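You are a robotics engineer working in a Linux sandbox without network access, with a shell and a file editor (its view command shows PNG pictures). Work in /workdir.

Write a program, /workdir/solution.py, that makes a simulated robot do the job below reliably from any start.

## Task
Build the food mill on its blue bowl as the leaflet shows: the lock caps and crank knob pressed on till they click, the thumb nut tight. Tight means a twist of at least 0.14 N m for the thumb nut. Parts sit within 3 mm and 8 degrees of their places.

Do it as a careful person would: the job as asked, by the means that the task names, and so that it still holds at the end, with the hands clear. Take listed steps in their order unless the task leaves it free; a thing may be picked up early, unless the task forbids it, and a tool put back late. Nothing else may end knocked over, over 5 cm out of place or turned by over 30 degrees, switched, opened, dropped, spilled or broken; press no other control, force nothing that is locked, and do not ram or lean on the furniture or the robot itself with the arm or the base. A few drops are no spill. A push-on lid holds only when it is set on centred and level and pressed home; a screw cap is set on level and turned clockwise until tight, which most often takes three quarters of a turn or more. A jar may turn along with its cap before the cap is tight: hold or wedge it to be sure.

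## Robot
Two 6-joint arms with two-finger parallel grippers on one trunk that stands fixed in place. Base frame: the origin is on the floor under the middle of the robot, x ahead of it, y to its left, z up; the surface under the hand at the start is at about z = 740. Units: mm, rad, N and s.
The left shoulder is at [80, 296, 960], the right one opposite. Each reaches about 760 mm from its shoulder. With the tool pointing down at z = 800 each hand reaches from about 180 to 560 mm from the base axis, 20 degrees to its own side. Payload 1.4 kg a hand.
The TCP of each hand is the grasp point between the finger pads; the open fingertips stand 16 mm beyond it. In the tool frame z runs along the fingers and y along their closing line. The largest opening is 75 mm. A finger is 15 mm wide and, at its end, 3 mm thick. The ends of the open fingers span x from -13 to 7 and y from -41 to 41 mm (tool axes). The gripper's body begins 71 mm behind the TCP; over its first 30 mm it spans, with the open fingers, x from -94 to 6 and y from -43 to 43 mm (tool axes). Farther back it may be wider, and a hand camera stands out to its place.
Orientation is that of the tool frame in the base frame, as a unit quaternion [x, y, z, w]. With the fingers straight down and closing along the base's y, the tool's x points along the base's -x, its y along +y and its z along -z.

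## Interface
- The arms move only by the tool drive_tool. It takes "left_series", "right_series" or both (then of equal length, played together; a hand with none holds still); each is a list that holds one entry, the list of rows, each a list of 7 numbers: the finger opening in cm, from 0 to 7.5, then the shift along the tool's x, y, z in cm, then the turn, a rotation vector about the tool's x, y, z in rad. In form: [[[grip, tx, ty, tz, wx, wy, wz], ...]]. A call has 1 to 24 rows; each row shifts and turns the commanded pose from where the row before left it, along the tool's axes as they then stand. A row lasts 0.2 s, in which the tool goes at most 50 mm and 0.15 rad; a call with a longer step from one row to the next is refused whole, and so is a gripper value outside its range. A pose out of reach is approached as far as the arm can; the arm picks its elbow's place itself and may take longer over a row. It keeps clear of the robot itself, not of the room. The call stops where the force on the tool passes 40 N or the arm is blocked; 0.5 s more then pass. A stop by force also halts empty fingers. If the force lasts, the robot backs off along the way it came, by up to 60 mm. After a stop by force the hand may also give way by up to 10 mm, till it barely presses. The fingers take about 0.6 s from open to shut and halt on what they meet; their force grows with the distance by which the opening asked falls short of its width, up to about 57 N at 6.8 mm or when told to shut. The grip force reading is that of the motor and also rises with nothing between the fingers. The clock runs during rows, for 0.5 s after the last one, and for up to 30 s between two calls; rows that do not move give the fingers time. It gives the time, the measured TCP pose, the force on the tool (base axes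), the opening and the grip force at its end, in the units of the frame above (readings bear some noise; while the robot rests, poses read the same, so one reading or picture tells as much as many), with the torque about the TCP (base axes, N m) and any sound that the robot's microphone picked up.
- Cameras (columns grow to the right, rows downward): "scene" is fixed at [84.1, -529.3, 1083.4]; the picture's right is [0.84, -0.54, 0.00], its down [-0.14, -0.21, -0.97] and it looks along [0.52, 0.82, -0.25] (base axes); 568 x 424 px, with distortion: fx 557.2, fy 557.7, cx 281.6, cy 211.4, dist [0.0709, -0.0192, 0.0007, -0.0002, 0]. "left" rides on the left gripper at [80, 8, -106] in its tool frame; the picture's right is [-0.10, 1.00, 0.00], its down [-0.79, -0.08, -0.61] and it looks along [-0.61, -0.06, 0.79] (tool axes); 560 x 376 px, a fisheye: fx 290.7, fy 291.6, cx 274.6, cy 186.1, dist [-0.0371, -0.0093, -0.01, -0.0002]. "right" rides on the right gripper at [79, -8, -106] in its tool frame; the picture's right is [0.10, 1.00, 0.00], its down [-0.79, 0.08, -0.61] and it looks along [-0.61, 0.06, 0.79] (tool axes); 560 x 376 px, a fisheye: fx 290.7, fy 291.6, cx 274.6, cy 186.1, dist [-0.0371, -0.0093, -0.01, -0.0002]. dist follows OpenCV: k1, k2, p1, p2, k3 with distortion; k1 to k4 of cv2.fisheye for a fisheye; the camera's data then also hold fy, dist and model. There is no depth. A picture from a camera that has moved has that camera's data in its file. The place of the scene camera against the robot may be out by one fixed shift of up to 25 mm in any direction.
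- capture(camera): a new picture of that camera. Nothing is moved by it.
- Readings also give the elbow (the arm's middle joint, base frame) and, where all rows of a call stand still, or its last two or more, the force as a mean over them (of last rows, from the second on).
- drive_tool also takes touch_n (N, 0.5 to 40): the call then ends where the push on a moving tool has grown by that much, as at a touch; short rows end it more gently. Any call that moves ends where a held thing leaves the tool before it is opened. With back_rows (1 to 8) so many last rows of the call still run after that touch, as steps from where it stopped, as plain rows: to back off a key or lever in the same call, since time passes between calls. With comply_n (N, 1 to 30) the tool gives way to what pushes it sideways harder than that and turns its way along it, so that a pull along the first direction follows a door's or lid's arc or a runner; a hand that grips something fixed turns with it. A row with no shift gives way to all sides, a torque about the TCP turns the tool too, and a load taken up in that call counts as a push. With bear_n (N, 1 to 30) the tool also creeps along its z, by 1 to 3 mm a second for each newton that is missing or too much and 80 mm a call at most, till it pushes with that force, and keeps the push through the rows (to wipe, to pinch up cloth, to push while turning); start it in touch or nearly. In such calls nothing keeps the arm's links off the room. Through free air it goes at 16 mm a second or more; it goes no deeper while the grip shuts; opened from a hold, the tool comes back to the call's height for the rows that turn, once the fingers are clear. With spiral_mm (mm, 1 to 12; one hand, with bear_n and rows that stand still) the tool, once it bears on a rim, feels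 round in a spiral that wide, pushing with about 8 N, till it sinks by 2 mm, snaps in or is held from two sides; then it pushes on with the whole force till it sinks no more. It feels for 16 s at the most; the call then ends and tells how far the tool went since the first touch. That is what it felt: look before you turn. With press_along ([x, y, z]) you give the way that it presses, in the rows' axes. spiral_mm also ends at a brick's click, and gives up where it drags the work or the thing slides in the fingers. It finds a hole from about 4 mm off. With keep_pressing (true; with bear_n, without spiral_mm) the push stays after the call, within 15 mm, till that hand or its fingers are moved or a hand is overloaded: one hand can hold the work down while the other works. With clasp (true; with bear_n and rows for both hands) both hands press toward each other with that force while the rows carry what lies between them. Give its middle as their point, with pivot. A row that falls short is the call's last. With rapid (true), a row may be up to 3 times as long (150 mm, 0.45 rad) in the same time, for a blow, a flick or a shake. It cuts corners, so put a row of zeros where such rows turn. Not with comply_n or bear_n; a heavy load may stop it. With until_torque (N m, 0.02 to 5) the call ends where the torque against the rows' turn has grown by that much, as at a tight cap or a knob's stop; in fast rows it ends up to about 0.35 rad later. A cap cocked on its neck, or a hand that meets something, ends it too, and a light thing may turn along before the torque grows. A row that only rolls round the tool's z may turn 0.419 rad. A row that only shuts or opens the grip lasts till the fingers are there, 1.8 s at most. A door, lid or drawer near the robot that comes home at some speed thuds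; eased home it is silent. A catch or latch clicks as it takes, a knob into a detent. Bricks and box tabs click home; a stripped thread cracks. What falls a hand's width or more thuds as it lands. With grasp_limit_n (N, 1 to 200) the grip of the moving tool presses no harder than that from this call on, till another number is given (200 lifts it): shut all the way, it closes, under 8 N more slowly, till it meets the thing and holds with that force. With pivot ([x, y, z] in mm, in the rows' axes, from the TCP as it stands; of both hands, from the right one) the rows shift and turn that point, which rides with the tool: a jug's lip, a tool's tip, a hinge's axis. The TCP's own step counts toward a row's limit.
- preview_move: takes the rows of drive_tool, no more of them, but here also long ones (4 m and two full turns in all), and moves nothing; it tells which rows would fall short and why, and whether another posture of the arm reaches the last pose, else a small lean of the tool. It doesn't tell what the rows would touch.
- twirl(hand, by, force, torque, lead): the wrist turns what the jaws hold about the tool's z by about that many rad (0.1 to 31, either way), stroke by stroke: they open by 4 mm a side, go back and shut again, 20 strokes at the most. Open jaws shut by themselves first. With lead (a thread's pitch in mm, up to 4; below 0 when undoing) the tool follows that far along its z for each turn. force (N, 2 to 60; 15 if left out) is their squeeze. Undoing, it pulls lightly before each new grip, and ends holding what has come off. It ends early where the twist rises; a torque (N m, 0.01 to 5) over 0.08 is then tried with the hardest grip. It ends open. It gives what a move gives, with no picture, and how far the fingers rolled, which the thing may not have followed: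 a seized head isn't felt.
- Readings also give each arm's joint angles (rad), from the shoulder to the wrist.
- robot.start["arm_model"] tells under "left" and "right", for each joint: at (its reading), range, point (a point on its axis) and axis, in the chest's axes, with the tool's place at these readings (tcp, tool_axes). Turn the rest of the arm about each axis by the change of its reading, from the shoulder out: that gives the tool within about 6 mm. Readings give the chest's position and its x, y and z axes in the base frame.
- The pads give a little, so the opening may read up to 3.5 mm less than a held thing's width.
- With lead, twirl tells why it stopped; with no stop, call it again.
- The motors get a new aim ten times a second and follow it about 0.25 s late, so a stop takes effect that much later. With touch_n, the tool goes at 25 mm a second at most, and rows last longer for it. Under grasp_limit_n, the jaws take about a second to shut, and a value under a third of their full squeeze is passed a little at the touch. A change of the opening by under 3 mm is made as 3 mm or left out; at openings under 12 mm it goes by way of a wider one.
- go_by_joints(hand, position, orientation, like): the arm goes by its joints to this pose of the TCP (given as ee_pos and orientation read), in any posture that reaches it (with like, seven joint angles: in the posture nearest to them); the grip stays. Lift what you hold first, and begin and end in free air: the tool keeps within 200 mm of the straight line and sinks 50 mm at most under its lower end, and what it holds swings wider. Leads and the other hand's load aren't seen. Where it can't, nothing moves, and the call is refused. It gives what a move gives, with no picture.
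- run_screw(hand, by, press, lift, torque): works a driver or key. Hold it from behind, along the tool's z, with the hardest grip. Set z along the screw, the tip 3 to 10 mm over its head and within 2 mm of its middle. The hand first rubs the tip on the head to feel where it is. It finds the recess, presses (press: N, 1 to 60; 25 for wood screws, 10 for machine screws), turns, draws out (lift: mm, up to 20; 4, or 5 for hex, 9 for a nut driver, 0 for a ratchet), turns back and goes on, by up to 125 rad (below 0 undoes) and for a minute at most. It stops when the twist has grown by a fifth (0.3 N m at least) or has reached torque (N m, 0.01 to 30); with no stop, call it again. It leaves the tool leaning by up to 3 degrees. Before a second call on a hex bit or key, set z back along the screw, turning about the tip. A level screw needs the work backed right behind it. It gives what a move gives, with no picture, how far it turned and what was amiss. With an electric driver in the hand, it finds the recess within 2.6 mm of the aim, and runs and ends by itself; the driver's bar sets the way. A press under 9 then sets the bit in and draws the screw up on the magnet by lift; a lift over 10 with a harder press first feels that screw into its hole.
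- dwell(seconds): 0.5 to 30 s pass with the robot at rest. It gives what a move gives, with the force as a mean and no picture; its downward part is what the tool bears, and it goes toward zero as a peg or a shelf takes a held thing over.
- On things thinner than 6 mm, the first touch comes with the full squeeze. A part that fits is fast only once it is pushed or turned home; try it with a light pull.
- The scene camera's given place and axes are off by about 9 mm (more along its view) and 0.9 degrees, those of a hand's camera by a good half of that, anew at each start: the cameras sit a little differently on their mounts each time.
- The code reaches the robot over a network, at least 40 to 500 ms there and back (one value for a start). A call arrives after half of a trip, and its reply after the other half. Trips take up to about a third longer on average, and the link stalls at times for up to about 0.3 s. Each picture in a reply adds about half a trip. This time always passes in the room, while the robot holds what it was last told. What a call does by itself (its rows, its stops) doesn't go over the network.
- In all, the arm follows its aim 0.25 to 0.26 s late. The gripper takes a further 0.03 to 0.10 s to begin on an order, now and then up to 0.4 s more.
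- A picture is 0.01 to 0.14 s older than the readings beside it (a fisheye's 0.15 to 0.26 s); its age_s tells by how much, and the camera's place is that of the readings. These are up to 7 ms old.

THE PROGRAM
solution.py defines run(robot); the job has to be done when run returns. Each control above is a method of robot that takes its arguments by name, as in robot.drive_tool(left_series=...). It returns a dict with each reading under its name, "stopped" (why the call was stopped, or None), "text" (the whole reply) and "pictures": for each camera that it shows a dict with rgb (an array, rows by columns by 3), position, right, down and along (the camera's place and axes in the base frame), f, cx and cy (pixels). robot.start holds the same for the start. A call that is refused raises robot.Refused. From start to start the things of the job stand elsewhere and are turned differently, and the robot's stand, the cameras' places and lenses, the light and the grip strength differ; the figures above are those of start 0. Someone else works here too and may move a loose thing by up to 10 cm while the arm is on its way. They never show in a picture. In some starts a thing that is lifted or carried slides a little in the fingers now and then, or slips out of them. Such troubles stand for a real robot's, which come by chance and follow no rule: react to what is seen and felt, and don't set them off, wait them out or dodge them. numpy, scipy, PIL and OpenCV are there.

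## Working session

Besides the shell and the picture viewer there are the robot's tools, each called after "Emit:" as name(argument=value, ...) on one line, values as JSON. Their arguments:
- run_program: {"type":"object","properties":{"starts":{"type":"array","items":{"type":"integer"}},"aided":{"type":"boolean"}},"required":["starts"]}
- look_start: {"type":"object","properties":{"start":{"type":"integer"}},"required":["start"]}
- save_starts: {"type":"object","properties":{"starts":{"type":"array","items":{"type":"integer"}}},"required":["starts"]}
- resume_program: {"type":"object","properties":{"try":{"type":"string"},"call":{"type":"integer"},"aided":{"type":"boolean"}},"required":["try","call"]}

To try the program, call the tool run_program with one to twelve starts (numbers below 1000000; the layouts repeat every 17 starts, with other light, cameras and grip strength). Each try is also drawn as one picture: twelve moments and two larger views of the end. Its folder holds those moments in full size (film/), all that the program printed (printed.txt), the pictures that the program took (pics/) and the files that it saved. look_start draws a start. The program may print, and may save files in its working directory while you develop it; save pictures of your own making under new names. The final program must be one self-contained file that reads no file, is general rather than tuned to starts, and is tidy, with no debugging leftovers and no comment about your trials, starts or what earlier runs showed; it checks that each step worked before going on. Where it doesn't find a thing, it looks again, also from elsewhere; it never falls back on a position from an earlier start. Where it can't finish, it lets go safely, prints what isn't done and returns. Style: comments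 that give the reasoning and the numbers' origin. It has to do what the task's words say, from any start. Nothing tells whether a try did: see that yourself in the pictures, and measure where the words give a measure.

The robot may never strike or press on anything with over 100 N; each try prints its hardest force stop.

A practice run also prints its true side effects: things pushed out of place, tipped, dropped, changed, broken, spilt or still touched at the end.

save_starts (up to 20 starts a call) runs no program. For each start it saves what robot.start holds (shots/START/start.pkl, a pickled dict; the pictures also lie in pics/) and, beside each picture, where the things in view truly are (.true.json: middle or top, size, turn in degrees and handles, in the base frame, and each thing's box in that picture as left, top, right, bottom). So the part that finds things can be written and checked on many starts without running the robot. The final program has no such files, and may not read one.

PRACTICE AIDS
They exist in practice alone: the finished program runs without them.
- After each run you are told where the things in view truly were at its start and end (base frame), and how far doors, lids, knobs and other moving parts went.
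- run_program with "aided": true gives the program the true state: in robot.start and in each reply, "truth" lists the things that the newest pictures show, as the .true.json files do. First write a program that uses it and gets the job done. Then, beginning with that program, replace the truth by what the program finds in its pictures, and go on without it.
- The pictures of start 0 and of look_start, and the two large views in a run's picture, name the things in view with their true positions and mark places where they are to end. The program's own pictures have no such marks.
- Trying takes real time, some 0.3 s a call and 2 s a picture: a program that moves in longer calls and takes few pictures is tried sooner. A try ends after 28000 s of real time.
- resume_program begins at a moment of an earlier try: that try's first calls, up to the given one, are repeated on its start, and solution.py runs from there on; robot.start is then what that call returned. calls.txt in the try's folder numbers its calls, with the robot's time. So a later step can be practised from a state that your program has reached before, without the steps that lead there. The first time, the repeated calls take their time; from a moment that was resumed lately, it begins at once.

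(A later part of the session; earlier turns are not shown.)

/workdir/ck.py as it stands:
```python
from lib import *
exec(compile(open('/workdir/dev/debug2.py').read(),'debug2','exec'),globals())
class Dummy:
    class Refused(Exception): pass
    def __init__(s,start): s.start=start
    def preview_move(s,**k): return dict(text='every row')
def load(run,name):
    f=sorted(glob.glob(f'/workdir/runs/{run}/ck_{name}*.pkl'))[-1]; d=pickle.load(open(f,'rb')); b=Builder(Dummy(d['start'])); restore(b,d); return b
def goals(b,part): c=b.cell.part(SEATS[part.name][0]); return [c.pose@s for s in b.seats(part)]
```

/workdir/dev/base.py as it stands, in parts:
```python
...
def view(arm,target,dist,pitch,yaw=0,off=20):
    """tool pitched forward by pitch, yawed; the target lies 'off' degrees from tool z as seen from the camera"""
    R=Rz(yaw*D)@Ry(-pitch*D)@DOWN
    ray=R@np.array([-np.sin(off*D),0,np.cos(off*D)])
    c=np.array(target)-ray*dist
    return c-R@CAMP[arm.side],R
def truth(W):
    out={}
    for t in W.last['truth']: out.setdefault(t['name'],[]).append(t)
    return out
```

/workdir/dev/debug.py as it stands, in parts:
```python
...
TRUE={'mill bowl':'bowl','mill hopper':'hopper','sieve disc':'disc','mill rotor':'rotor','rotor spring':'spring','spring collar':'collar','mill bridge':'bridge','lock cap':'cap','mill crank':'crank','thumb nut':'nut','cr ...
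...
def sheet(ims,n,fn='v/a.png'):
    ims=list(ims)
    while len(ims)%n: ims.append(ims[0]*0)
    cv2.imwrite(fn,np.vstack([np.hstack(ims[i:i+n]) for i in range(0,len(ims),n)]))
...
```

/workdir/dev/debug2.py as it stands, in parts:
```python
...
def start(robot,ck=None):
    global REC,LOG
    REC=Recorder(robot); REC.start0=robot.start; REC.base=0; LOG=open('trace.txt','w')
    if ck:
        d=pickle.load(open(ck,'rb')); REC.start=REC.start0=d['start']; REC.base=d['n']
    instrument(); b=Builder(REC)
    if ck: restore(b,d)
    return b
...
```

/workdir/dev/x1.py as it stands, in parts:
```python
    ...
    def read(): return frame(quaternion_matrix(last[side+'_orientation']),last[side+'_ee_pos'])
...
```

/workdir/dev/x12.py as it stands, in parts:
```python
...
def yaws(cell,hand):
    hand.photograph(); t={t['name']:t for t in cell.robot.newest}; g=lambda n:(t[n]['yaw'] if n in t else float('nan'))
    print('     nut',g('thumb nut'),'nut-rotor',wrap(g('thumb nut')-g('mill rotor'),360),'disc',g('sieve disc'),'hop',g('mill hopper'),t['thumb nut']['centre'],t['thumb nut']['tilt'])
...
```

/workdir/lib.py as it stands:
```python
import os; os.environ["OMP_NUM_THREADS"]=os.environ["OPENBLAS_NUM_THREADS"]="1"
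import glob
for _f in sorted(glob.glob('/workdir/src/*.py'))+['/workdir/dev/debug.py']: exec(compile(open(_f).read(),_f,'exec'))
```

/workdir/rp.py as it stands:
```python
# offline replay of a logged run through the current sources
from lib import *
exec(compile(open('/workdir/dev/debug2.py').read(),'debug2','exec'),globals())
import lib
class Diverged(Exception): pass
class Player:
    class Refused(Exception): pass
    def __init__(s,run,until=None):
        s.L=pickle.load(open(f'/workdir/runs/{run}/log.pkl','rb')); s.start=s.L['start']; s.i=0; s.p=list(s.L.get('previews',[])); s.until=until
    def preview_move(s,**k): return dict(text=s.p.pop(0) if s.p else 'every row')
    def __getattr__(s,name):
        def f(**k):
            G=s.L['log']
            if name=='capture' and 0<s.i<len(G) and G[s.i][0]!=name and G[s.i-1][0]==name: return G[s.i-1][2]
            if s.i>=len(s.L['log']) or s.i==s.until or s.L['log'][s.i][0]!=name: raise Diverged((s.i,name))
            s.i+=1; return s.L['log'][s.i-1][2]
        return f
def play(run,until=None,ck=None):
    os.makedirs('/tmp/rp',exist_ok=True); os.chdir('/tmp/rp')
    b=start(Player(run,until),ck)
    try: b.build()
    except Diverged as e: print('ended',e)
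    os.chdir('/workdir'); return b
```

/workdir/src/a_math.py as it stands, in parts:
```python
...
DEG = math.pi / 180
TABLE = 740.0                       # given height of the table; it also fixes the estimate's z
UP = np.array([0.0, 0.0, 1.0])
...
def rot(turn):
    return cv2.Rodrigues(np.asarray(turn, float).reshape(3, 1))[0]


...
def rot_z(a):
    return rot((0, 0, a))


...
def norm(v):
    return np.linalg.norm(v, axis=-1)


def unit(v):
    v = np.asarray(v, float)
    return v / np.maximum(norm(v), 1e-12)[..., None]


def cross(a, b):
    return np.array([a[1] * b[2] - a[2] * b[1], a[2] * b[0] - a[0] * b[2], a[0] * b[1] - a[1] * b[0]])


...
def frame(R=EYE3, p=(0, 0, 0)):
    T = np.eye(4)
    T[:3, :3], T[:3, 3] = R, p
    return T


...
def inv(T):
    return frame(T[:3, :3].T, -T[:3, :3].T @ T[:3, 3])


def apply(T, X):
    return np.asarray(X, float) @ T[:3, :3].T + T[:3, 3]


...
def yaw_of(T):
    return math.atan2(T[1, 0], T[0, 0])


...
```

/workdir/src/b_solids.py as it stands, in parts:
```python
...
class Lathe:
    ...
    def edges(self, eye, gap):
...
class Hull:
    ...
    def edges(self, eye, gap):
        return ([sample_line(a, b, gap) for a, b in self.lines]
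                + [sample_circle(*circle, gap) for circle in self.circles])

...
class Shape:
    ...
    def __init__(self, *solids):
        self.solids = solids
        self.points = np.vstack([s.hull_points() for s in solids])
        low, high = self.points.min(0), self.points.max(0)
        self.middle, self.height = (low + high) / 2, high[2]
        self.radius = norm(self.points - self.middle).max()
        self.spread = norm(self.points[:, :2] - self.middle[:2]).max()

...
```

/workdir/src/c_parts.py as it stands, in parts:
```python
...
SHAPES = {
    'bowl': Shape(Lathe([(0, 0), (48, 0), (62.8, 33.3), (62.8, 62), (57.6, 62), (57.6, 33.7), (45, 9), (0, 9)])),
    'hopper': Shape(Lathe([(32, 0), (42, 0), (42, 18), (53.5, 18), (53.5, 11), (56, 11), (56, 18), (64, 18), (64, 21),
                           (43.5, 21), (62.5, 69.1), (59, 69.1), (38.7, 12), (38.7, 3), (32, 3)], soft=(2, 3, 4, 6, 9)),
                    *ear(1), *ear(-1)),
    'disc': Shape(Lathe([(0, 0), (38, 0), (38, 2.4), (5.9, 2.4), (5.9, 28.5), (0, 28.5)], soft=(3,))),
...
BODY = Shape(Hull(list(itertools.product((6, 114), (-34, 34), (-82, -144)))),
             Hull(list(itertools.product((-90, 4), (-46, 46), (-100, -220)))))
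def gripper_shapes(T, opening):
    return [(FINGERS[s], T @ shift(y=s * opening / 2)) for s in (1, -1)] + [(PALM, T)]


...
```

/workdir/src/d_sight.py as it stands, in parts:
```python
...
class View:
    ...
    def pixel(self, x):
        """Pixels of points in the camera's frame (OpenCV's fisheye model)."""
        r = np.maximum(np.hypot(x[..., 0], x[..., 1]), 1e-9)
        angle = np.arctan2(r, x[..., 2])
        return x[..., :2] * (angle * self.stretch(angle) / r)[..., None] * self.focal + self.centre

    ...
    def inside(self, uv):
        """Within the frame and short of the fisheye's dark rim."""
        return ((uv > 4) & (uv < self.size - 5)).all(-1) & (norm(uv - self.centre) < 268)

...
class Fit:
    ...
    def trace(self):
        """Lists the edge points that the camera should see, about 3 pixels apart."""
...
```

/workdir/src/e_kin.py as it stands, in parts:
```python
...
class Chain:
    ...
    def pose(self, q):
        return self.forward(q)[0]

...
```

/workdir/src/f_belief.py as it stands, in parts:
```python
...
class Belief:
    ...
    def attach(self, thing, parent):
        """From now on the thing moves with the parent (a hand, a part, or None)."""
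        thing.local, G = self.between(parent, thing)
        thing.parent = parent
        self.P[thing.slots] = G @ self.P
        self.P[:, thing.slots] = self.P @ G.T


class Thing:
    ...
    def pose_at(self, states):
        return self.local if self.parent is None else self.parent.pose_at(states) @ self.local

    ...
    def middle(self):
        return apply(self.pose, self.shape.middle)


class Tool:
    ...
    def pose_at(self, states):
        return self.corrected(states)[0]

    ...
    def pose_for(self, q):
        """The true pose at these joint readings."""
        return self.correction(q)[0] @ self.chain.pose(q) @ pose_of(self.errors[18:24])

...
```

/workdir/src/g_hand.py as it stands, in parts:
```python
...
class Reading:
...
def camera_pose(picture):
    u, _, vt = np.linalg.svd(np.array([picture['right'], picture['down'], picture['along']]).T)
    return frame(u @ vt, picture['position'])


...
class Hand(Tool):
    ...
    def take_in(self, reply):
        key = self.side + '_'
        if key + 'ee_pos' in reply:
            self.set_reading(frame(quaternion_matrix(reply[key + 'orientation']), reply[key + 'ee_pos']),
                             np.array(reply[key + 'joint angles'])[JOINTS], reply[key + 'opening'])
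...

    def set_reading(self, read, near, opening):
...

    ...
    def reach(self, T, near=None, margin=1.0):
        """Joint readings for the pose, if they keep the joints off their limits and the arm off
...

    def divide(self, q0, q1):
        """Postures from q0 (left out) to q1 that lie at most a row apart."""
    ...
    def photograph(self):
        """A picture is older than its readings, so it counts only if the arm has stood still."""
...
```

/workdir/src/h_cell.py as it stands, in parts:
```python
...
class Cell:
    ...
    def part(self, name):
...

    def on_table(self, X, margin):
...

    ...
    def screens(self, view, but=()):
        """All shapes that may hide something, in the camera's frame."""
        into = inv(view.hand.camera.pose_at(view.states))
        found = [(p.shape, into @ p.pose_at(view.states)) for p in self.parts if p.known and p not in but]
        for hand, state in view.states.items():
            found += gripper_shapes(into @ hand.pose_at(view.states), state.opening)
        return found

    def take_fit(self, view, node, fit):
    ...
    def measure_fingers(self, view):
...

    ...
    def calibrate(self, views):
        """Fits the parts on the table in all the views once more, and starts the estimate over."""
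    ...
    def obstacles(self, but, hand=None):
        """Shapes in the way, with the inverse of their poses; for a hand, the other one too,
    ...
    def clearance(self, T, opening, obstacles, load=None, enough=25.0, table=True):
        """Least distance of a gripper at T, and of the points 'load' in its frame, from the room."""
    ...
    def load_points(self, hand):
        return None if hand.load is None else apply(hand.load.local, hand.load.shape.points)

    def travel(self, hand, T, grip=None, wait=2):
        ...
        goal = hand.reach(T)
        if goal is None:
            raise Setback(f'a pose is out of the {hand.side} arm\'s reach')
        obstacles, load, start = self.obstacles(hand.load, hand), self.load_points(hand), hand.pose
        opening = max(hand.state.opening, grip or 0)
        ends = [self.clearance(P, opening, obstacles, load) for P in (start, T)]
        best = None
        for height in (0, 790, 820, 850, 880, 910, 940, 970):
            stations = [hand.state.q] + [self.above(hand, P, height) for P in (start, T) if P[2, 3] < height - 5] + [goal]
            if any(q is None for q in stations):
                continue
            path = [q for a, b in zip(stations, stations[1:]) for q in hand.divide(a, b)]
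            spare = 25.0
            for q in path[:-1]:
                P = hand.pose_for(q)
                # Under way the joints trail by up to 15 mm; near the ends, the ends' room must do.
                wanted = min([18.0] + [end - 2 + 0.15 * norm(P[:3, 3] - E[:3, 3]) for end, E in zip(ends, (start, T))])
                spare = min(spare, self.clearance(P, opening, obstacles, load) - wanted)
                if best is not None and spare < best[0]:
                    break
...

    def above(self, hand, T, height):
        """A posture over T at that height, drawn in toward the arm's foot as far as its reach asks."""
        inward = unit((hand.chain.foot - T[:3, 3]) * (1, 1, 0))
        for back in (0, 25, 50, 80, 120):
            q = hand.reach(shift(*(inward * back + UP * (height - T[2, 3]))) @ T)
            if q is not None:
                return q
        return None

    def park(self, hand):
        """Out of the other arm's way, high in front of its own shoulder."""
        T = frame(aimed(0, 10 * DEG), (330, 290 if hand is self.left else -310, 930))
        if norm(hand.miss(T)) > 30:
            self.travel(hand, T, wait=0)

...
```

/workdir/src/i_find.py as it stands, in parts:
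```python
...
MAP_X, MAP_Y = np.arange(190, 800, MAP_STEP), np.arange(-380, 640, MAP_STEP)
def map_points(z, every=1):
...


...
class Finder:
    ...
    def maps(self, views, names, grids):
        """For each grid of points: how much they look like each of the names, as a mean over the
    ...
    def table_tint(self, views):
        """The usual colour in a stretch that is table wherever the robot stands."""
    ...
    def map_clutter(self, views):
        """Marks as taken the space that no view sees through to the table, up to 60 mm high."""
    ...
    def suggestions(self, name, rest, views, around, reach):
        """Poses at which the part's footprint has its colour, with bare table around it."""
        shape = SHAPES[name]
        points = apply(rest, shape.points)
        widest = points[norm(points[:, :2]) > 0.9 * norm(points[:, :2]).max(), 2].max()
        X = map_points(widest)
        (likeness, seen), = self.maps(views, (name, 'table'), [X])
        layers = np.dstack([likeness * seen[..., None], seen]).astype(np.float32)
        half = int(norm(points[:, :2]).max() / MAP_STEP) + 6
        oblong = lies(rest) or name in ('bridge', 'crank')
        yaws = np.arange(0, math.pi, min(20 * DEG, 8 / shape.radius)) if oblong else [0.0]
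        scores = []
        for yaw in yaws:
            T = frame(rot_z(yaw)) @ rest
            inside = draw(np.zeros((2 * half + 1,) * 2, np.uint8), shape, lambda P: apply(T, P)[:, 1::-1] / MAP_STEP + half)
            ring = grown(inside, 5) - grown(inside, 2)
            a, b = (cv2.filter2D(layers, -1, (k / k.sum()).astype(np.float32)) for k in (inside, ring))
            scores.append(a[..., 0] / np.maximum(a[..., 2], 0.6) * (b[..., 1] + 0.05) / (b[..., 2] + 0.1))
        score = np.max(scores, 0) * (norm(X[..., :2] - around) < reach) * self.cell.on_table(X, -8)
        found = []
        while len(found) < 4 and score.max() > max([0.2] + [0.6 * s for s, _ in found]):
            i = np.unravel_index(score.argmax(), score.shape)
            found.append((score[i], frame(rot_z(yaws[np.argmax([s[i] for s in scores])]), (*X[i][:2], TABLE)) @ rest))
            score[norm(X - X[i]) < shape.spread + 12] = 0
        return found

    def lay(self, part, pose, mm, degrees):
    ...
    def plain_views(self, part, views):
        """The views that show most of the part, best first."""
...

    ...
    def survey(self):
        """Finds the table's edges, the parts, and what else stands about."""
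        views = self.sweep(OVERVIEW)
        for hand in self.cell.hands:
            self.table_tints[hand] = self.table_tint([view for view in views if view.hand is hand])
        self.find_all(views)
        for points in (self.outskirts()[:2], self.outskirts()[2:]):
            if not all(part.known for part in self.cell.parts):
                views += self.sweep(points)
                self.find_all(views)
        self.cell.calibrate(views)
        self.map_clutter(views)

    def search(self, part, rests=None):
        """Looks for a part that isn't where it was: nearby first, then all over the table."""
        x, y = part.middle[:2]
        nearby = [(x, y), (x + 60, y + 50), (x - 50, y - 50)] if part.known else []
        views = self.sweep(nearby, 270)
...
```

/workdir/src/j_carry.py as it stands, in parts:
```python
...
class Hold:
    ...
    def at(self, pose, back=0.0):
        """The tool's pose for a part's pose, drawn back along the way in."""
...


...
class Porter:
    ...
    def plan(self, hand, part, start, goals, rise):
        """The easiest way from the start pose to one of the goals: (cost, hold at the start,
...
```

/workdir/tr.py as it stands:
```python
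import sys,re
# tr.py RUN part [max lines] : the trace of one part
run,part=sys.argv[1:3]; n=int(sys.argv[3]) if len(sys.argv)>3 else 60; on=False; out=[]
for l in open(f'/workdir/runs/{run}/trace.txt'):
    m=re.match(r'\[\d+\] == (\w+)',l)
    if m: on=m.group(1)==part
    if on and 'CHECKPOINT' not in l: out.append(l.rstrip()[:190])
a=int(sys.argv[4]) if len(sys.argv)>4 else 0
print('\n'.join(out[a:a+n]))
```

```bash
cd /workdir; cat > t46.py <<'EOF'
from rp import *
import sys
run=sys.argv[1]; name=sys.argv[2]
os.makedirs('/tmp/rp',exist_ok=True); os.chdir('/tmp/rp')
b=start(Player(run)); F=b.finder; V=[]
j=Finder.judge
def judge(s,part,pose,views):
    r=j(s,part,pose,views)
    if part.name==name: print('   judge',apply(pose,part.shape.middle).round(0),'yaw %.0f'%(yaw_of(pose)/DEG),'-> %.2f'%r,part.middle.round(0),'y%.0f'%(yaw_of(part.pose)/DEG),len(s.plain_views(part,views)),'of',len(views))
    V[:]=views
    return r
Finder.judge=judge
sg=Finder.suggestions
def suggestions(s,n,*a):
    r=sg(s,n,*a)
    if n==name: print('suggest',[(round(c,2),apply(p,SHAPES[n].middle)[:2].round(0).tolist()) for c,p in r])
    return r
Finder.suggestions=suggestions
try: F.survey()
except Diverged as e: print('div',e)
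print('missing',[p.name for p in b.cell.parts if not p.known])
for t in REC.truth.values():
    if TRUE.get(t['name'])==name: print(t['centre'],t['yaw'])
os.chdir('/workdir')
c=np.array([t['centre'] for t in REC.truth.values() if TRUE.get(t['name'])==name][-1]); ims=[]
for v in V:
    uv=v.pixel(apply(inv(v.hand.camera.pose_at(v.states)),c))
    if v.inside(uv):
        im=cv2.getRectSubPix(v.rgb[:,:,::-1].copy(),(110,110),tuple(map(float,uv))); ims.append(cv2.resize(im,None,fx=2,fy=2,interpolation=cv2.INTER_CUBIC))
sheet(ims,6,'v/%s.png'%run[-2:])
EOF
(timeout 300 python t46.py 028_start35 crank > /tmp/a35 2>&1 & timeout 300 python t46.py 028_start42 crank > /tmp/a42 2>&1; wait); (timeout 300 python t46.py 028_start43 crank > /tmp/a43 2>&1 & timeout 300 python t46.py 028_start37 rotor > /tmp/a37 2>&1; wait); for s in 35 42 43 37; do echo == $s; tail -22 /tmp/a$s; done
```

```text
== 35
   judge [708. -38. 753.] yaw -91 -> 0.54 [714. -37. 753.] y-88 5 of 14
   judge [ 705. -365.  753.] yaw 89 -> 0.53 [ 709. -367.  753.] y86 2 of 14
   judge [ 705. -365.  753.] yaw -91 -> 0.54 [ 708. -373.  753.] y-90 2 of 14
   judge [715. 322. 753.] yaw 89 -> 0.56 [720. 325. 753.] y86 4 of 14
   judge [715. 322. 753.] yaw -91 -> 0.59 [727. 320. 753.] y-92 5 of 14
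   judge [ 798. -342.  753.] yaw 0 -> 0.47 [ 791. -344.  753.] y-4 2 of 14
   judge [ 798. -342.  753.] yaw 180 -> 0.46 [ 793. -344.  753.] y177 2 of 14
suggest [(np.float32(0.5), [708.0, -38.0]), (np.float32(0.49), [705.0, -365.0]), (np.float32(0.48), [715.0, 322.0]), (np.float32(0.48), [798.0, -342.0])]
   judge [708. -38. 753.] yaw 89 -> 0.55 [713. -32. 753.] y87 5 of 14
   judge [708. -38. 753.] yaw -91 -> 0.54 [714. -37. 753.] y-88 5 of 14
   judge [ 705. -365.  753.] yaw 89 -> 0.53 [ 709. -367.  753.] y86 2 of 14
   judge [ 705. -365.  753.] yaw -91 -> 0.54 [ 708. -373.  753.] y-90 2 of 14
   judge [715. 322. 753.] yaw 89 -> 0.56 [720. 325. 753.] y86 4 of 14
   judge [715. 322. 753.] yaw -91 -> 0.59 [727. 320. 753.] y-92 5 of 14
   judge [ 798. -342.  753.] yaw 0 -> 0.47 [ 791. -344.  753.] y-4 2 of 14
   judge [ 798. -342.  753.] yaw 180 -> 0.46 [ 793. -344.  753.] y177 2 of 14
missing ['crank']
Traceback (most recent call last):
  File "/workdir/t46.py", line 22, in <module>
    for t in REC.truth.values():
             ^^^
NameError: name 'REC' is not defined
== 42
   judge [ 750. -380.  753.] yaw 180 -> 0.53 [ 738. -382.  753.] y-179 2 of 14
   judge [ 798. -380.  753.] yaw 0 -> 0.45 [ 794. -383.  753.] y-6 2 of 14
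   judge [ 798. -380.  753.] yaw 180 -> 0.46 [ 796. -384.  753.] y180 2 of 14
   judge [ 702. -380.  753.] yaw 0 -> 0.51 [ 705. -383.  753.] y1 2 of 14
   judge [ 702. -380.  753.] yaw 180 -> 0.55 [ 706. -379.  753.] y179 2 of 14
   judge [682. 288. 753.] yaw 89 -> 0.49 [696. 286. 753.] y86 5 of 14
   judge [682. 288. 753.] yaw -91 -> 0.47 [696. 285. 753.] y-92 5 of 14
suggest [(np.float32(0.66), [750.0, -380.0]), (np.float32(0.62), [798.0, -380.0]), (np.float32(0.62), [702.0, -380.0]), (np.float32(0.5), [682.0, 288.0])]
   judge [ 750. -380.  753.] yaw 0 -> 0.55 [ 753. -382.  753.] y-4 2 of 14
   judge [ 750. -380.  753.] yaw 180 -> 0.53 [ 738. -382.  753.] y-179 2 of 14
   judge [ 798. -380.  753.] yaw 0 -> 0.45 [ 794. -383.  753.] y-6 2 of 14
   judge [ 798. -380.  753.] yaw 180 -> 0.46 [ 796. -384.  753.] y180 2 of 14
   judge [ 702. -380.  753.] yaw 0 -> 0.51 [ 705. -383.  753.] y1 2 of 14
   judge [ 702. -380.  753.] yaw 180 -> 0.55 [ 706. -379.  753.] y179 2 of 14
   judge [682. 288. 753.] yaw 89 -> 0.49 [696. 286. 753.] y86 5 of 14
   judge [682. 288. 753.] yaw -91 -> 0.47 [696. 285. 753.] y-92 5 of 14
missing ['crank']
Traceback (most recent call last):
  File "/workdir/t46.py", line 22, in <module>
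    for t in REC.truth.values():
             ^^^
NameError: name 'REC' is not defined
== 43
   judge [ 645. -108.  753.] yaw -91 -> 0.49 [ 645. -112.  753.] y-89 6 of 14
   judge [645. -60. 753.] yaw 89 -> 0.45 [649. -59. 753.] y87 6 of 14
   judge [645. -60. 753.] yaw -91 -> 0.49 [649. -49. 753.] y-90 7 of 14
   judge [650. 250. 753.] yaw 89 -> 0.51 [658. 245. 753.] y86 6 of 14
   judge [650. 250. 753.] yaw -91 -> 0.44 [658. 246. 753.] y-93 7 of 14
   judge [645. -12. 753.] yaw 89 -> 0.44 [651.  -2. 753.] y87 7 of 14
   judge [645. -12. 753.] yaw -91 -> 0.46 [651.  -9. 753.] y-89 7 of 14
suggest [(np.float32(0.52), [645.0, -108.0]), (np.float32(0.5), [645.0, -60.0]), (np.float32(0.47), [650.0, 250.0]), (np.float32(0.46), [645.0, -12.0])]
   judge [ 645. -108.  753.] yaw 89 -> 0.41 [ 645. -108.  753.] y89 6 of 14
   judge [ 645. -108.  753.] yaw -91 -> 0.49 [ 645. -112.  753.] y-89 6 of 14
   judge [645. -60. 753.] yaw 89 -> 0.45 [649. -59. 753.] y87 6 of 14
   judge [645. -60. 753.] yaw -91 -> 0.49 [649. -49. 753.] y-90 7 of 14
   judge [650. 250. 753.] yaw 89 -> 0.51 [658. 245. 753.] y86 6 of 14
   judge [650. 250. 753.] yaw -91 -> 0.44 [658. 246. 753.] y-93 7 of 14
   judge [645. -12. 753.] yaw 89 -> 0.44 [651.  -2. 753.] y87 7 of 14
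   judge [645. -12. 753.] yaw -91 -> 0.46 [651.  -9. 753.] y-89 7 of 14
missing ['crank']
Traceback (most recent call last):
  File "/workdir/t46.py", line 22, in <module>
    for t in REC.truth.values():
             ^^^
NameError: name 'REC' is not defined
== 37
   judge [ 795. -362.  790.] yaw 0 -> 0.38 [ 795. -362.  790.] y54 1 of 10
suggest [(np.float32(0.53), [798.0, -38.0]), (np.float32(0.5), [798.0, 312.0]), (np.float32(0.47), [798.0, 242.0]), (np.float32(0.46), [778.0, -378.0])]
   judge [798. -38. 790.] yaw 0 -> 0.37 [798. -38. 790.] y48 2 of 10
   judge [798. 312. 790.] yaw 0 -> 0.45 [800. 323. 790.] y108 2 of 10
   judge [798. 242. 790.] yaw 0 -> 0.34 [798. 242. 790.] y102 2 of 10
   judge [ 778. -378.  790.] yaw 0 -> 0.51 [ 772. -383.  789.] y143 1 of 10
suggest [(np.float32(0.48), [798.0, 312.0]), (np.float32(0.48), [798.0, -38.0]), (np.float32(0.43), [780.0, -362.0]), (np.float32(0.42), [798.0, 245.0])]
   judge [798. 312. 790.] yaw 0 -> 0.49 [795. 325. 789.] y90 4 of 14
   judge [798. -38. 790.] yaw 0 -> 0.30 [798. -38. 790.] y48 4 of 14
   judge [ 780. -362.  790.] yaw 0 -> 0.44 [ 777. -379.  789.] y78 2 of 14
   judge [798. 245. 790.] yaw 0 -> 0.35 [798. 245. 790.] y102 4 of 14
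suggest [(np.float32(0.48), [798.0, 312.0]), (np.float32(0.48), [798.0, -38.0]), (np.float32(0.43), [780.0, -362.0]), (np.float32(0.42), [798.0, 245.0])]
   judge [798. 312. 790.] yaw 0 -> 0.49 [795. 325. 789.] y90 4 of 14
   judge [798. -38. 790.] yaw 0 -> 0.30 [798. -38. 790.] y48 4 of 14
   judge [ 780. -362.  790.] yaw 0 -> 0.44 [ 777. -379.  789.] y78 2 of 14
   judge [798. 245. 790.] yaw 0 -> 0.35 [798. 245. 790.] y102 4 of 14
missing ['rotor', 'cap']
Traceback (most recent call last):
  File "/workdir/t46.py", line 22, in <module>
    for t in REC.truth.values():
             ^^^
NameError: name 'REC' is not defined
```

```bash
cd /workdir; cat > t47.py <<'EOF'
import rp
from rp import *
import sys
run=sys.argv[1]; name=sys.argv[2]
os.makedirs('/tmp/rp'+run,exist_ok=True); os.chdir('/tmp/rp'+run)
b=start(Player(run)); F=b.finder; V=[]
fa=Finder.find_all
def find_all(s,views): V[:]=views; return fa(s,views)
Finder.find_all=find_all
try: F.survey()
except Diverged as e: print('div',e)
os.chdir('/workdir')
cs=[t['centre'] for t in rp.REC.truth.values() if TRUE.get(t['name'])==name]; print(cs); c=np.array(cs[-1]); ims=[]
for v in V:
    uv=v.pixel(apply(inv(v.hand.camera.pose_at(v.states)),c))
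    if v.inside(uv):
        ims.append(cv2.resize(cv2.getRectSubPix(v.rgb[:,:,::-1].copy(),(70,70),tuple(map(float,uv))),None,fx=2,fy=2,interpolation=cv2.INTER_CUBIC))
(l,seen),=F.maps(V,(name,'table'),[map_points(6 if name=='crank' else 10)])
m=np.uint8(255*np.dstack([seen*.4,l[...,1]*.6,l[...,0]]))[::-1,::-1].copy()
cv2.circle(m,(int((MAP_Y[-1]-c[1])/2.5),int((MAP_X[-1]-c[0])/2.5)),22,(255,255,255))
m=cv2.resize(m,(468,280)); ims=(ims+[ims[0]*0]*12)[:12]
cv2.imwrite('v/%s.png'%run[-2:],np.hstack([m,np.vstack([np.hstack(ims[:6]),np.hstack(ims[6:])])]))
EOF
(timeout 300 python t47.py 028_start35 crank & timeout 300 python t47.py 028_start42 crank; wait); (timeout 300 python t47.py 028_start43 crank & timeout 300 python t47.py 028_start37 rotor; wait); python -c "
import cv2,numpy as np
cv2.imwrite('v/a.png',np.vstack([cv2.imread('v/%d.png'%s) for s in (35,42,43,37)]))"
```

```text
[[360.0, 448.0, 753.0]]
[[345.0, 335.0, 753.0]]
[[355.0, 346.0, 753.0]]
[[639.0, -33.0, 790.0]]
```

View /workdir/v/a.png

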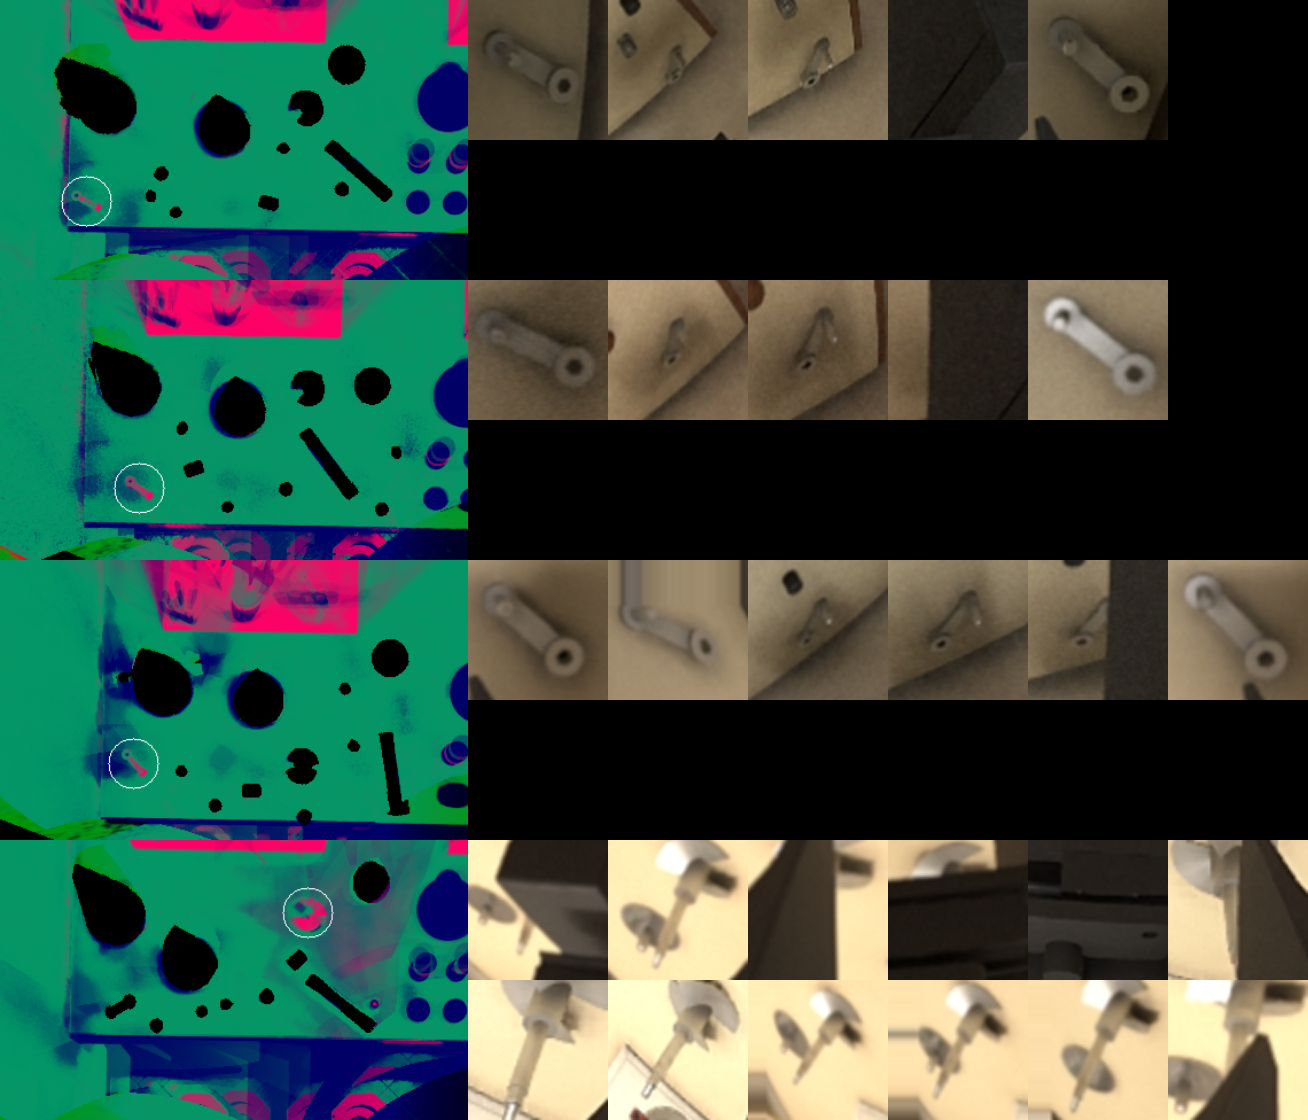

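```bash
cd /workdir; python - <<'EOF'
import pickle
L=pickle.load(open('runs/028_start37/log.pkl','rb'))['log']; last=None
for i,(n,k,r) in enumerate(L[:340]):
    for t in r.get('truth',[]):
        if t['name']=='mill rotor' and t['centre']!=last: last=t['centre']; print(i,n,last,t['tilt'],'right',[x[2].get('right_ee_pos') for x in L[i-1:i+1]])
EOF
python tr.py 028_start37 disc 16; python tr.py 028_start39 knob 14;  tail -12 runs/028_start39/trace.txt | cut -c1-150
```

```text
0 drive_tool [639.0, -33.0, 790.0] 0 right []
164 drive_tool [483.0, 127.0, 790.0] 0 right [None, [516.9, 100.7, 801.5]]
167 drive_tool [482.0, 128.0, 790.0] 0 right [None, [516.9, 105.5, 787.7]]
169 drive_tool [483.0, 129.0, 790.0] 1 right [[516.9, 105.8, 785.0], [518.8, 104.8, 783.6]]
173 drive_tool [486.0, 131.0, 791.0] 5 right [[517.9, 107.4, 783.2], [517.2, 106.8, 782.0]]
175 drive_tool [482.0, 128.0, 790.0] 0 right [[517.4, 107.2, 781.2], [514.5, 105.2, 775.8]]
221 drive_tool [482.0, 129.0, 790.0] 0 right [[336.9, -311.2, 927.6], [333.1, -310.9, 927.5]]
224 drive_tool [482.0, 131.0, 790.0] 4 right [None, [332.8, -310.9, 927.5]]
228 drive_tool [481.0, 131.0, 790.0] 4 right [[332.7, -310.8, 927.5], [332.7, -310.8, 927.5]]
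229 drive_tool [480.0, 132.0, 790.0] 4 right [[332.7, -310.8, 927.5], [332.6, -310.8, 927.5]]
231 drive_tool [480.0, 132.0, 791.0] 5 right [[332.6, -310.8, 927.5], [332.6, -310.8, 927.5]]
232 drive_tool [479.0, 132.0, 791.0] 5 right [[332.6, -310.8, 927.5], [332.6, -310.8, 927.5]]
234 drive_tool [474.0, 130.0, 790.0] 0 right [[332.6, -310.8, 927.5], [332.6, -310.8, 927.5]]
273 drive_tool [478.0, 133.0, 790.0] 5 right [[331.8, -309.7, 927.1], [331.8, -309.7, 927.2]]
274 drive_tool [478.0, 133.0, 791.0] 5 right [[331.8, -309.7, 927.2], [331.8, -309.7, 927.2]]
275 drive_tool [474.0, 130.0, 790.0] 0 right [[331.8, -309.7, 927.2], [331.8, -309.7, 927.2]]
[148] == disc
[152]   look r dis:0.92
[152]  pick right pitch 46 disc est [ 713.1 -167.2  754. ] y-1 t0.5 z739.8 true [ 715 -166  754] y-44 t0 z740
[154]   look r dis:0.77
[157]   look r dis:0.73
[164]   look r dis:0.84
[164]  picked right open 10.5 slid [-1.2 -0.1 -0.6 -0.1  0.5 -0. ]
[167]   look r bow:0.74 hop:0.70 cra:0.91 dis:0.88
[173]   hover miss [1.7 2.3 1.2] F [-2.33 -2.39  0.95]
[175]  lower disc -> 5.4 at [1.3 1.7 4.2] F [-0.55 -1.96  5.1 ]
[179]   look r bow:0.70 hop:0.81 cra:0.90 dis:0.59
[180]  pick left pitch 22 disc est [526.6 102.6 754.1] y30 t0.1 z739.9 true [525 103 759] y-11 t7 z738
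[182]   look l bow:0.54! hop:0.80 dis:0.41!
[182] WITHDRAW left None
[185] WITHDRAW right None
[188] == disc
[1196] == knob
[1199]   look l bow:0.67 hop:0.75 bri:0.66 kno:0.94
[1202]   look l bow:0.83 kno:0.97
[1202]  pick left pitch 22 knob est [331.4  71.3 751. ] y105 t90.2 z751.0 true [334  78 751] y106 t88 z739
[1205]   look l kno:0.94
[1207]   look l kno:0.82
[1217]   look l kno:0.92
[1217]  picked left open 21.1 slid [ 1.2  0.1  1.3 -0.  -3.9  0. ]
[1217] WITHDRAW left knob
[1221]   look l kno:0.90
[1222]   hover miss [0.8 0.8 0.5] F [-1.53  2.95  0.92]
[1225]  lower knob -> 3.5 at [0.4 2.3 1.7] F [-0.88  1.52  6.86]
[1230]   look l kno:0.95
[1230] WITHDRAW right None
    ~~~~~~~~~~^^^^^^
  File "solution.py", line 2293, in g
    r=f(self,*a,**k)
  File "solution.py", line 2019, in mount
    seat = self.insert(part)
  File "solution.py", line 1952, in insert
    cell.travel(hand, porter.tool_for(hand, raised(carrier.pose @ seat, rise)))
    ~~~~~~~~~~~^^^^^^^^^^^^^^^^^^^^^^^^^^^^^^^^^^^^^^^^^^^^^^^^^^^^^^^^^^^^^^^^
  File "solution.py", line 1288, in travel
    raise Setback(f'no clear way for the {hand.side} arm')
<run_path>.Setback: no clear way for the left arm
[1337] CHECKPOINT end call 1557 cpu 67 clock [1489.0]
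```

```bash
cd /workdir; ls runs/028_start39/ck_11*; cat > t48.py <<'EOF'
from ck import *
b=load('028_start39','end'); c=b.cell; P=b.porter; h=c.left; k=c.part('knob')
G=goals(b,k); print(G[0][:3,3],k.middle,yaw_of(c.part('crank').pose)/DEG, math.atan2(k.pose[1,2],k.pose[0,2])/DEG)
cost,hold,goal=P.plan(h,k,k.pose,G,40); print(cost,hold.cost)
for T in (hold.at(k.pose),hold.at(goal,40)):
    q=h.reach(T); print(T[:3,3],T[:3,2],T[:3,0],q/DEG)
print(h.chain.limits.T/DEG)
L=pickle.load(open('runs/028_start39/log.pkl','rb')); print(L['previews'][-12:])
EOF
timeout 200 python t48.py
```

```text
runs/028_start39/ck_11_1196.pkl
runs/028_start39/ck_11_1233.pkl
runs/028_start39/ck_11_1266.pkl
runs/028_start39/ck_11_1301.pkl
[590.02 168.81 869.34] [331.71  80.09 751.18] 10.024809470964506 -77.20630459765076
7.0452907608769255 1
[332.29  77.53 759.14] [-0.08  0.37 -0.93] [-0.21  0.9   0.38] [ 48.03  59.33  74.88  65.12 101.4  -35.65]
[587.19 175.4  927.92] [ 0.55 -0.72 -0.43] [-0.36  0.26 -0.9 ] [  2.58  32.72  94.59  -1.58  47.4  -28.1 ]
[[-148.  -88.    2.  -88.    2. -118.]
 [ 173.  118.  175.   88.  178.  118.]]
['every row is in reach', 'every row is in reach', 'every row is in reach', 'every row is in reach', 'every row is in reach', 'every row is in reach', 'every row is in reach', 'every row is in reach', 'every row is in reach', 'every row is in reach', 'every row is in reach', 'every row is in reach']
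```

```bash
cd /workdir; cat >> t48.py <<'EOF'
T0=hold.at(k.pose,35); q=h.reach(T0); h.state=Reading(h.chain.pose(q),q,21); h.aim=q; c.belief.attach(k,h); k.local=inv(hold.tool); h.load=k
T=hold.at(goal,40); obs=c.obstacles(k,h); load=c.load_points(h); print('right at',c.right.pose[:3,3])
print('ends',[c.clearance(X,21,obs,load) for X in (T0,T)])
for height in (0,910,940,970,1000,1030):
    st=[q]+[c.above(h,X,height) for X in (T0,T) if X[2,3]<height-5]+[h.reach(T)]
    if any(s is None for s in st): print(height,[s is None for s in st]); continue
    path=[x for a,b_ in zip(st,st[1:]) for x in h.divide(a,b_)]
    print(height,np.int32([c.clearance(h.pose_for(x),21,obs,load) for x in path]),np.int32([h.pose_for(x)[2,3] for x in path]))
EOF
timeout 200 python t48.py | tail -9
```

```text
['every row is in reach', 'every row is in reach', 'every row is in reach', 'every row is in reach', 'every row is in reach', 'every row is in reach', 'every row is in reach', 'every row is in reach', 'every row is in reach', 'every row is in reach', 'every row is in reach', 'every row is in reach']
right at [ 331.22 -309.76  996.53]
ends [25.0, np.float64(19.6740561365159)]
0 [25 24 21 20 21 24 20  2  0  0 -2 -8 -6 -3  0  5 19] [789 786 784 784 786 789 795 802 811 821 833 846 861 876 893 910 927]
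910 [25 25 25 25 25 25 25 25 25 25 25 25 25 20  5  0 -2 -3  5 10 19] [824 854 883 910 897 886 877 870 864 861 859 859 861 865 870 877 885 894 905 916 927]
940 [25 25 25 25 25 25 25 25 25 25 25 25 25 25 25 21 16  9  4  3 15 25 19] [826 857 887 914 940 926 914 904 896 889 885 882 881 882 885 889 895 902 910 919 929 940 927]
970 [False, True, False, False]
1000 [False, True, False, False]
1030 [False, True, False, False]
```

```bash
cd /workdir; for p in hopper disc rotor collar bridge cap crank nut knob; do echo -n "$p: "; for s in 34 35 36 37 38 39 40 41 42 43 44 45; do grep -E " lower $p " runs/028_start$s/trace.txt | sed -E 's/.*-> ([-0-9.]+).*/\1/' | head -7 | tr '\n' ' '; echo -n "| "; done; echo; done
```

```text
hopper: 2.2 | 2.9 1.7 | 2.6 0.5 | 2.8 2.6 2.0 | 2.8 2.1 | 1.1 | 2.3 | 1.9 | 1.7 | 1.5 | 1.2 | 2.8 1.5 | 
disc: 2.0 0.7 | 2.1 2.6 2.3 1.6 | 2.6 2.2 | 5.4 5.8 2.4 1.9 | 2.5 2.0 | 3.0 1.4 | 2.3 1.4 | 2.2 1.9 0.8 3.6 2.1 | 3.1 2.6 3.3 1.8 | 2.5 2.0 1.7 1.4 | 3.0 2.2 | 2.6 1.1 | 
rotor: | 0.7 | | 26.2 -0.3 | | 1.2 | 29.1 27.4 27.0 28.6 26.7 28.2 26.5 | 0.3 | 0.2 | 1.4 | 2.0 | 0.0 | 
collar: | 0.8 | | 0.8 | | 1.6 | | 0.6 | | | | 0.7 | 
bridge: | 2.4 2.0 | | | | 1.5 | | 2.3 | | | | 1.9 | 
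cap: | 2.0 -0.4 | | | | 1.6 0.1 | | 0.4 2.4 | | | | 3.1 1.0 | 
crank: | | | | | 2.5 3.1 1.2 | | 2.5 | | | | 2.0 | 
nut: | | | | | 0.2 | | 0.5 | | | | 1.0 | 
knob: | | | | | 3.5 3.8 3.9 4.2 | | 0.5 20.0 19.8 19.6 18.7 19.6 19.1 | | | | 1.1 -4.4 -0.1 -3.2 6.1 -4.5 5.4 | 
```

```bash
cd /workdir; cp -r src bak/src_1030; python - <<'EOF'
import re
def sub(f,a,b,n=1):
    s=open(f).read(); assert s.count(a)>=1,(f,a); assert n==0 or s.count(a)==n,(f,a,s.count(a)); open(f,'w').write(s.replace(a,b))
sub('src/b_solids.py',"""        low, high = self.points.min(0)""","""        self.cloud = np.vstack([self.points] + [X for s in solids for X, _ in s.edges(UP, 20.0)])
        low, high = self.points.min(0)""")
f='src/h_cell.py'
sub(f,"""            found += gripper_shapes(into @ hand.pose_at(view.states), state.opening)
        return found
""","""            T = into @ hand.pose_at(view.states)
            found += gripper_shapes(T, state.opening) + [(BODY, T)] * (hand is not view.hand)
        return found
""")
sub(f,"apply(hand.load.local, hand.load.shape.points)","apply(hand.load.local, hand.load.shape.cloud)")
sub(f,"""            stations = [hand.state.q] + [self.above(hand, P, height) for P in (start, T) if P[2, 3] < height - 5] + [goal]
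            if any(q is None for q in stations):
                continue
""","""            stations = self.stations(hand, hand.state.q, goal, height)
""")
s=open(f).read()
a=s.index("    def above(self"); b=s.index("    def park(self")
s=s[:a]+'''    def stations(self, hand, q0, q1, height):
        """Postures for a way that keeps over that height: up, across and down. A long move by
        the joints sags in between, so it is propped up on the way."""
        ends = [self.above(hand, q, height) for q in (q0, q1)]
        n = 1 + int(norm(ends[1] - ends[0]) / 0.6)
        between = [self.above(hand, ends[0] + (ends[1] - ends[0]) * i / n, height) for i in range(1, n)]
        found = [q0]
        for q in [ends[0], *between, ends[1], q1]:
            found += [q] * (q is not found[-1])
        return found

    def above(self, hand, q, height):
        """The posture lifted to that height; drawn in and leaned forward as far as reach asks."""
        T = hand.pose_for(q)
        if T[2, 3] < height - 5:
            inward = unit((hand.chain.foot - T[:3, 3]) * (1, 1, 0))
            for back, lean in ((0, 0), (25, 0), (0, 10), (50, 10), (0, 25), (80, 25), (120, 40)):
                lifted = hand.reach(frame(rot(cross(UP, inward) * lean * DEG) @ T[:3, :3],
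                                          T[:3, 3] + inward * back + UP * (height - T[2, 3])), q)
                if lifted is not None:
                    return lifted
        return q

'''+s[b:]
open(f,'w').write(s)

f='src/i_find.py'
sub(f,"""        scores = []
        for yaw in yaws:""","""        scores, ranks = [], []
        for yaw in yaws:""")
sub(f,"""        score = np.max(scores, 0) * (norm(X[..., :2] - around) < reach) * self.cell.on_table(X, -8)
        found = []
        while len(found) < 4 and score.max() > max([0.2] + [0.6 * s for s, _ in found]):
            i = np.unravel_index(score.argmax(), score.shape)
            found.append((score[i], frame(rot_z(yaws[np.argmax([s[i] for s in scores])]), (*X[i][:2], TABLE)) @ rest))
            score[norm(X - X[i]) < shape.spread + 12] = 0
        return found
""","""            # The edge of something larger, such as the leaflet, has the colour around it too.
            ranks.append(scores[-1] * (scores[-1] > 0.2) * (1 - b[..., 0] / (b[..., 2] + 0.1)) ** 2)
        rank = np.max(ranks, 0) * (norm(X[..., :2] - around) < reach) * self.cell.on_table(X, -8)
        found, least = [], max(0.08, 0.4 * rank.max())
        while len(found) < 5 and rank.max() > least:
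            i = np.unravel_index(rank.argmax(), rank.shape)
            k = np.argmax([r[i] for r in ranks])
            found.append((scores[k][i], frame(rot_z(yaws[k]), (*X[i][:2], TABLE)) @ rest))
            rank[norm(X - X[i]) < shape.spread + 12] = 0
        return found
""")
sub(f,"""        self.cell.calibrate(views)
        self.map_clutter(views)
""","""        self.cell.calibrate(views)
        self.map_clutter(views)
        # Nothing is carried about while a part may stand unseen in the way.
        for part in self.cell.parts:
            if not part.known:
                self.search(part)
""")
EOF
cat > t49.py <<'EOF'
import rp
from rp import *
import sys
for run in sys.argv[1:]:
    os.makedirs('/tmp/rp'+run,exist_ok=True); os.chdir('/tmp/rp'+run)
    L=pickle.load(open(f'/workdir/runs/{run}/log.pkl','rb')); n=int([l for l in open(f'/workdir/runs/{run}/trace.txt') if 'survey' in l][0][1:].split(']')[0])
    class R: start=L['start']
    cell=Cell(R); V=[]; T={}
    for i,(nm,k,r) in enumerate(L['log'][:n]):
        for t in r.get('truth',[]): T[(t['name'],tuple(t['centre']))]=t
        if nm=='capture' and (i+1==n or L['log'][i+1][0]!='capture'):
            R.capture=lambda **kw:r; h=getattr(cell,k['camera']); h.set_reading(camera_pose(r['pictures'][h.side])@inv(h.given_mount),h.state.q,h.state.opening); V.append(h.photograph()); cell.measure_fingers(V[-1])
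        elif nm!='capture':
            for h in cell.hands: h.take_in(r)
    del L
    F=Finder(cell); t0=time.time()
    for h in cell.hands: F.table_tints[h]=F.table_tint([v for v in V[:8] if v.hand is h])
    used=8
    for m in (8,10,14):
        if m<=len(V) and not all(p.known for p in cell.parts): F.find_all(V[:m]); used=m
    cell.calibrate(V[:used])
    err={p.name:min(norm((t['centre']-p.middle)[:2]) for t in T.values() if TRUE.get(t['name'])==p.name) for p in cell.parts if p.known}
    print(run,used,'of',len(V),'missing',[p.name for p in cell.parts if not p.known],'worst',max(err,key=err.get),'%.1f'%max(err.values()),'wall',cell.wall,'%.0f s'%(time.time()-t0),flush=True)
EOF
(timeout 550 python t49.py 028_start{34,35,36,37,38,39} & timeout 550 python t49.py 028_start{40,41,42,43,44,45}; wait)
```

```text
028_start40 8 of 8 missing [] worst hopper 2.1 wall 492.5 12 s
028_start34 8 of 8 missing [] worst spring 1.7 wall 597.5 13 s
028_start41 8 of 8 missing [] worst hopper 2.5 wall 562.5 12 s
028_start35 8 of 14 missing [] worst disc 2.5 wall 492.5 13 s
028_start36 10 of 10 missing [] worst nut 1.0 wall 492.5 13 s
028_start42 10 of 14 missing [] worst spring 2.4 wall 455.0 15 s
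028_start37 14 of 14 missing ['cap'] worst disc 3.6 wall 492.5 22 s
028_start43 14 of 14 missing ['crank'] worst nut 3.0 wall 417.5 26 s
028_start38 8 of 10 missing [] worst hopper 4.5 wall 530.0 13 s
028_start44 8 of 8 missing [] worst disc 3.0 wall 420.0 13 s
028_start39 8 of 8 missing [] worst collar 1.9 wall 495.0 12 s
028_start45 8 of 8 missing [] worst nut 1.4 wall 492.5 13 s
```

```bash
cd /workdir; sed -i 's/for t in REC.truth/for t in rp.REC.truth/; 1i import rp' t46.py; (timeout 300 python t46.py 028_start43 crank > /tmp/a43 2>&1 & timeout 300 python t46.py 028_start37 cap > /tmp/a37 2>&1; wait); for s in 43 37; do echo == $s; tail -12 /tmp/a$s; done;  python -c "
import cv2,numpy as np
cv2.imwrite('v/a.png',np.vstack([cv2.imread('v/%d.png'%s) for s in (43,37)]))"
```

```text
== 43
   judge [650. 255. 753.] yaw -104 -> 0.46 [658. 246. 753.] y-93 7 of 14
   judge [355. 342. 753.] yaw 38 -> 0.64 [356. 344. 753.] y41 4 of 14
   judge [355. 343. 753.] yaw -142 -> 0.79 [357. 344. 753.] y-139 4 of 14
   judge [648. 110. 753.] yaw 89 -> 0.46 [650. 110. 753.] y87 4 of 14
   judge [648. 110. 753.] yaw -91 -> 0.46 [650. 112. 753.] y-91 5 of 14
   judge [ 642. -115.  753.] yaw 102 -> 0.35 [ 642. -115.  753.] y102 6 of 14
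   judge [ 642. -115.  753.] yaw -78 -> 0.45 [ 644. -111.  753.] y-82 6 of 14
   judge [648. 208. 753.] yaw 89 -> 0.49 [651. 205. 753.] y87 6 of 14
   judge [648. 208. 753.] yaw -91 -> 0.47 [652. 218. 753.] y-90 6 of 14
div (49, 'capture')
missing ['crank']
[355.0, 346.0, 753.0] -139.0
== 37
   judge [565. 368. 748.] yaw 0 -> 0.63 [573. 374. 748.] y0 3 of 14
   judge [482. 278. 748.] yaw 0 -> 0.33 [482. 278. 748.] y0 5 of 14
suggest [(np.float32(0.46), [438.0, -175.0]), (np.float32(0.4), [470.0, 260.0]), (np.float32(0.35), [465.0, 230.0]), (np.float32(0.24), [565.0, 368.0]), (np.float32(0.31), [482.0, 278.0])]
   judge [ 438. -175.  748.] yaw 0 -> 0.84 [ 439. -176.  748.] y-0 3 of 14
   judge [470. 260. 748.] yaw 0 -> 0.40 [470. 260. 748.] y0 6 of 14
   judge [465. 230. 748.] yaw 0 -> 0.37 [465. 230. 748.] y0 6 of 14
   judge [565. 368. 748.] yaw 0 -> 0.63 [573. 374. 748.] y0 3 of 14
   judge [482. 278. 748.] yaw 0 -> 0.33 [482. 278. 748.] y0 5 of 14
div (49, 'capture')
missing ['cap']
[442.0, -175.0, 748.0] -172.0
[425.0, 200.0, 748.0] -131.0
```

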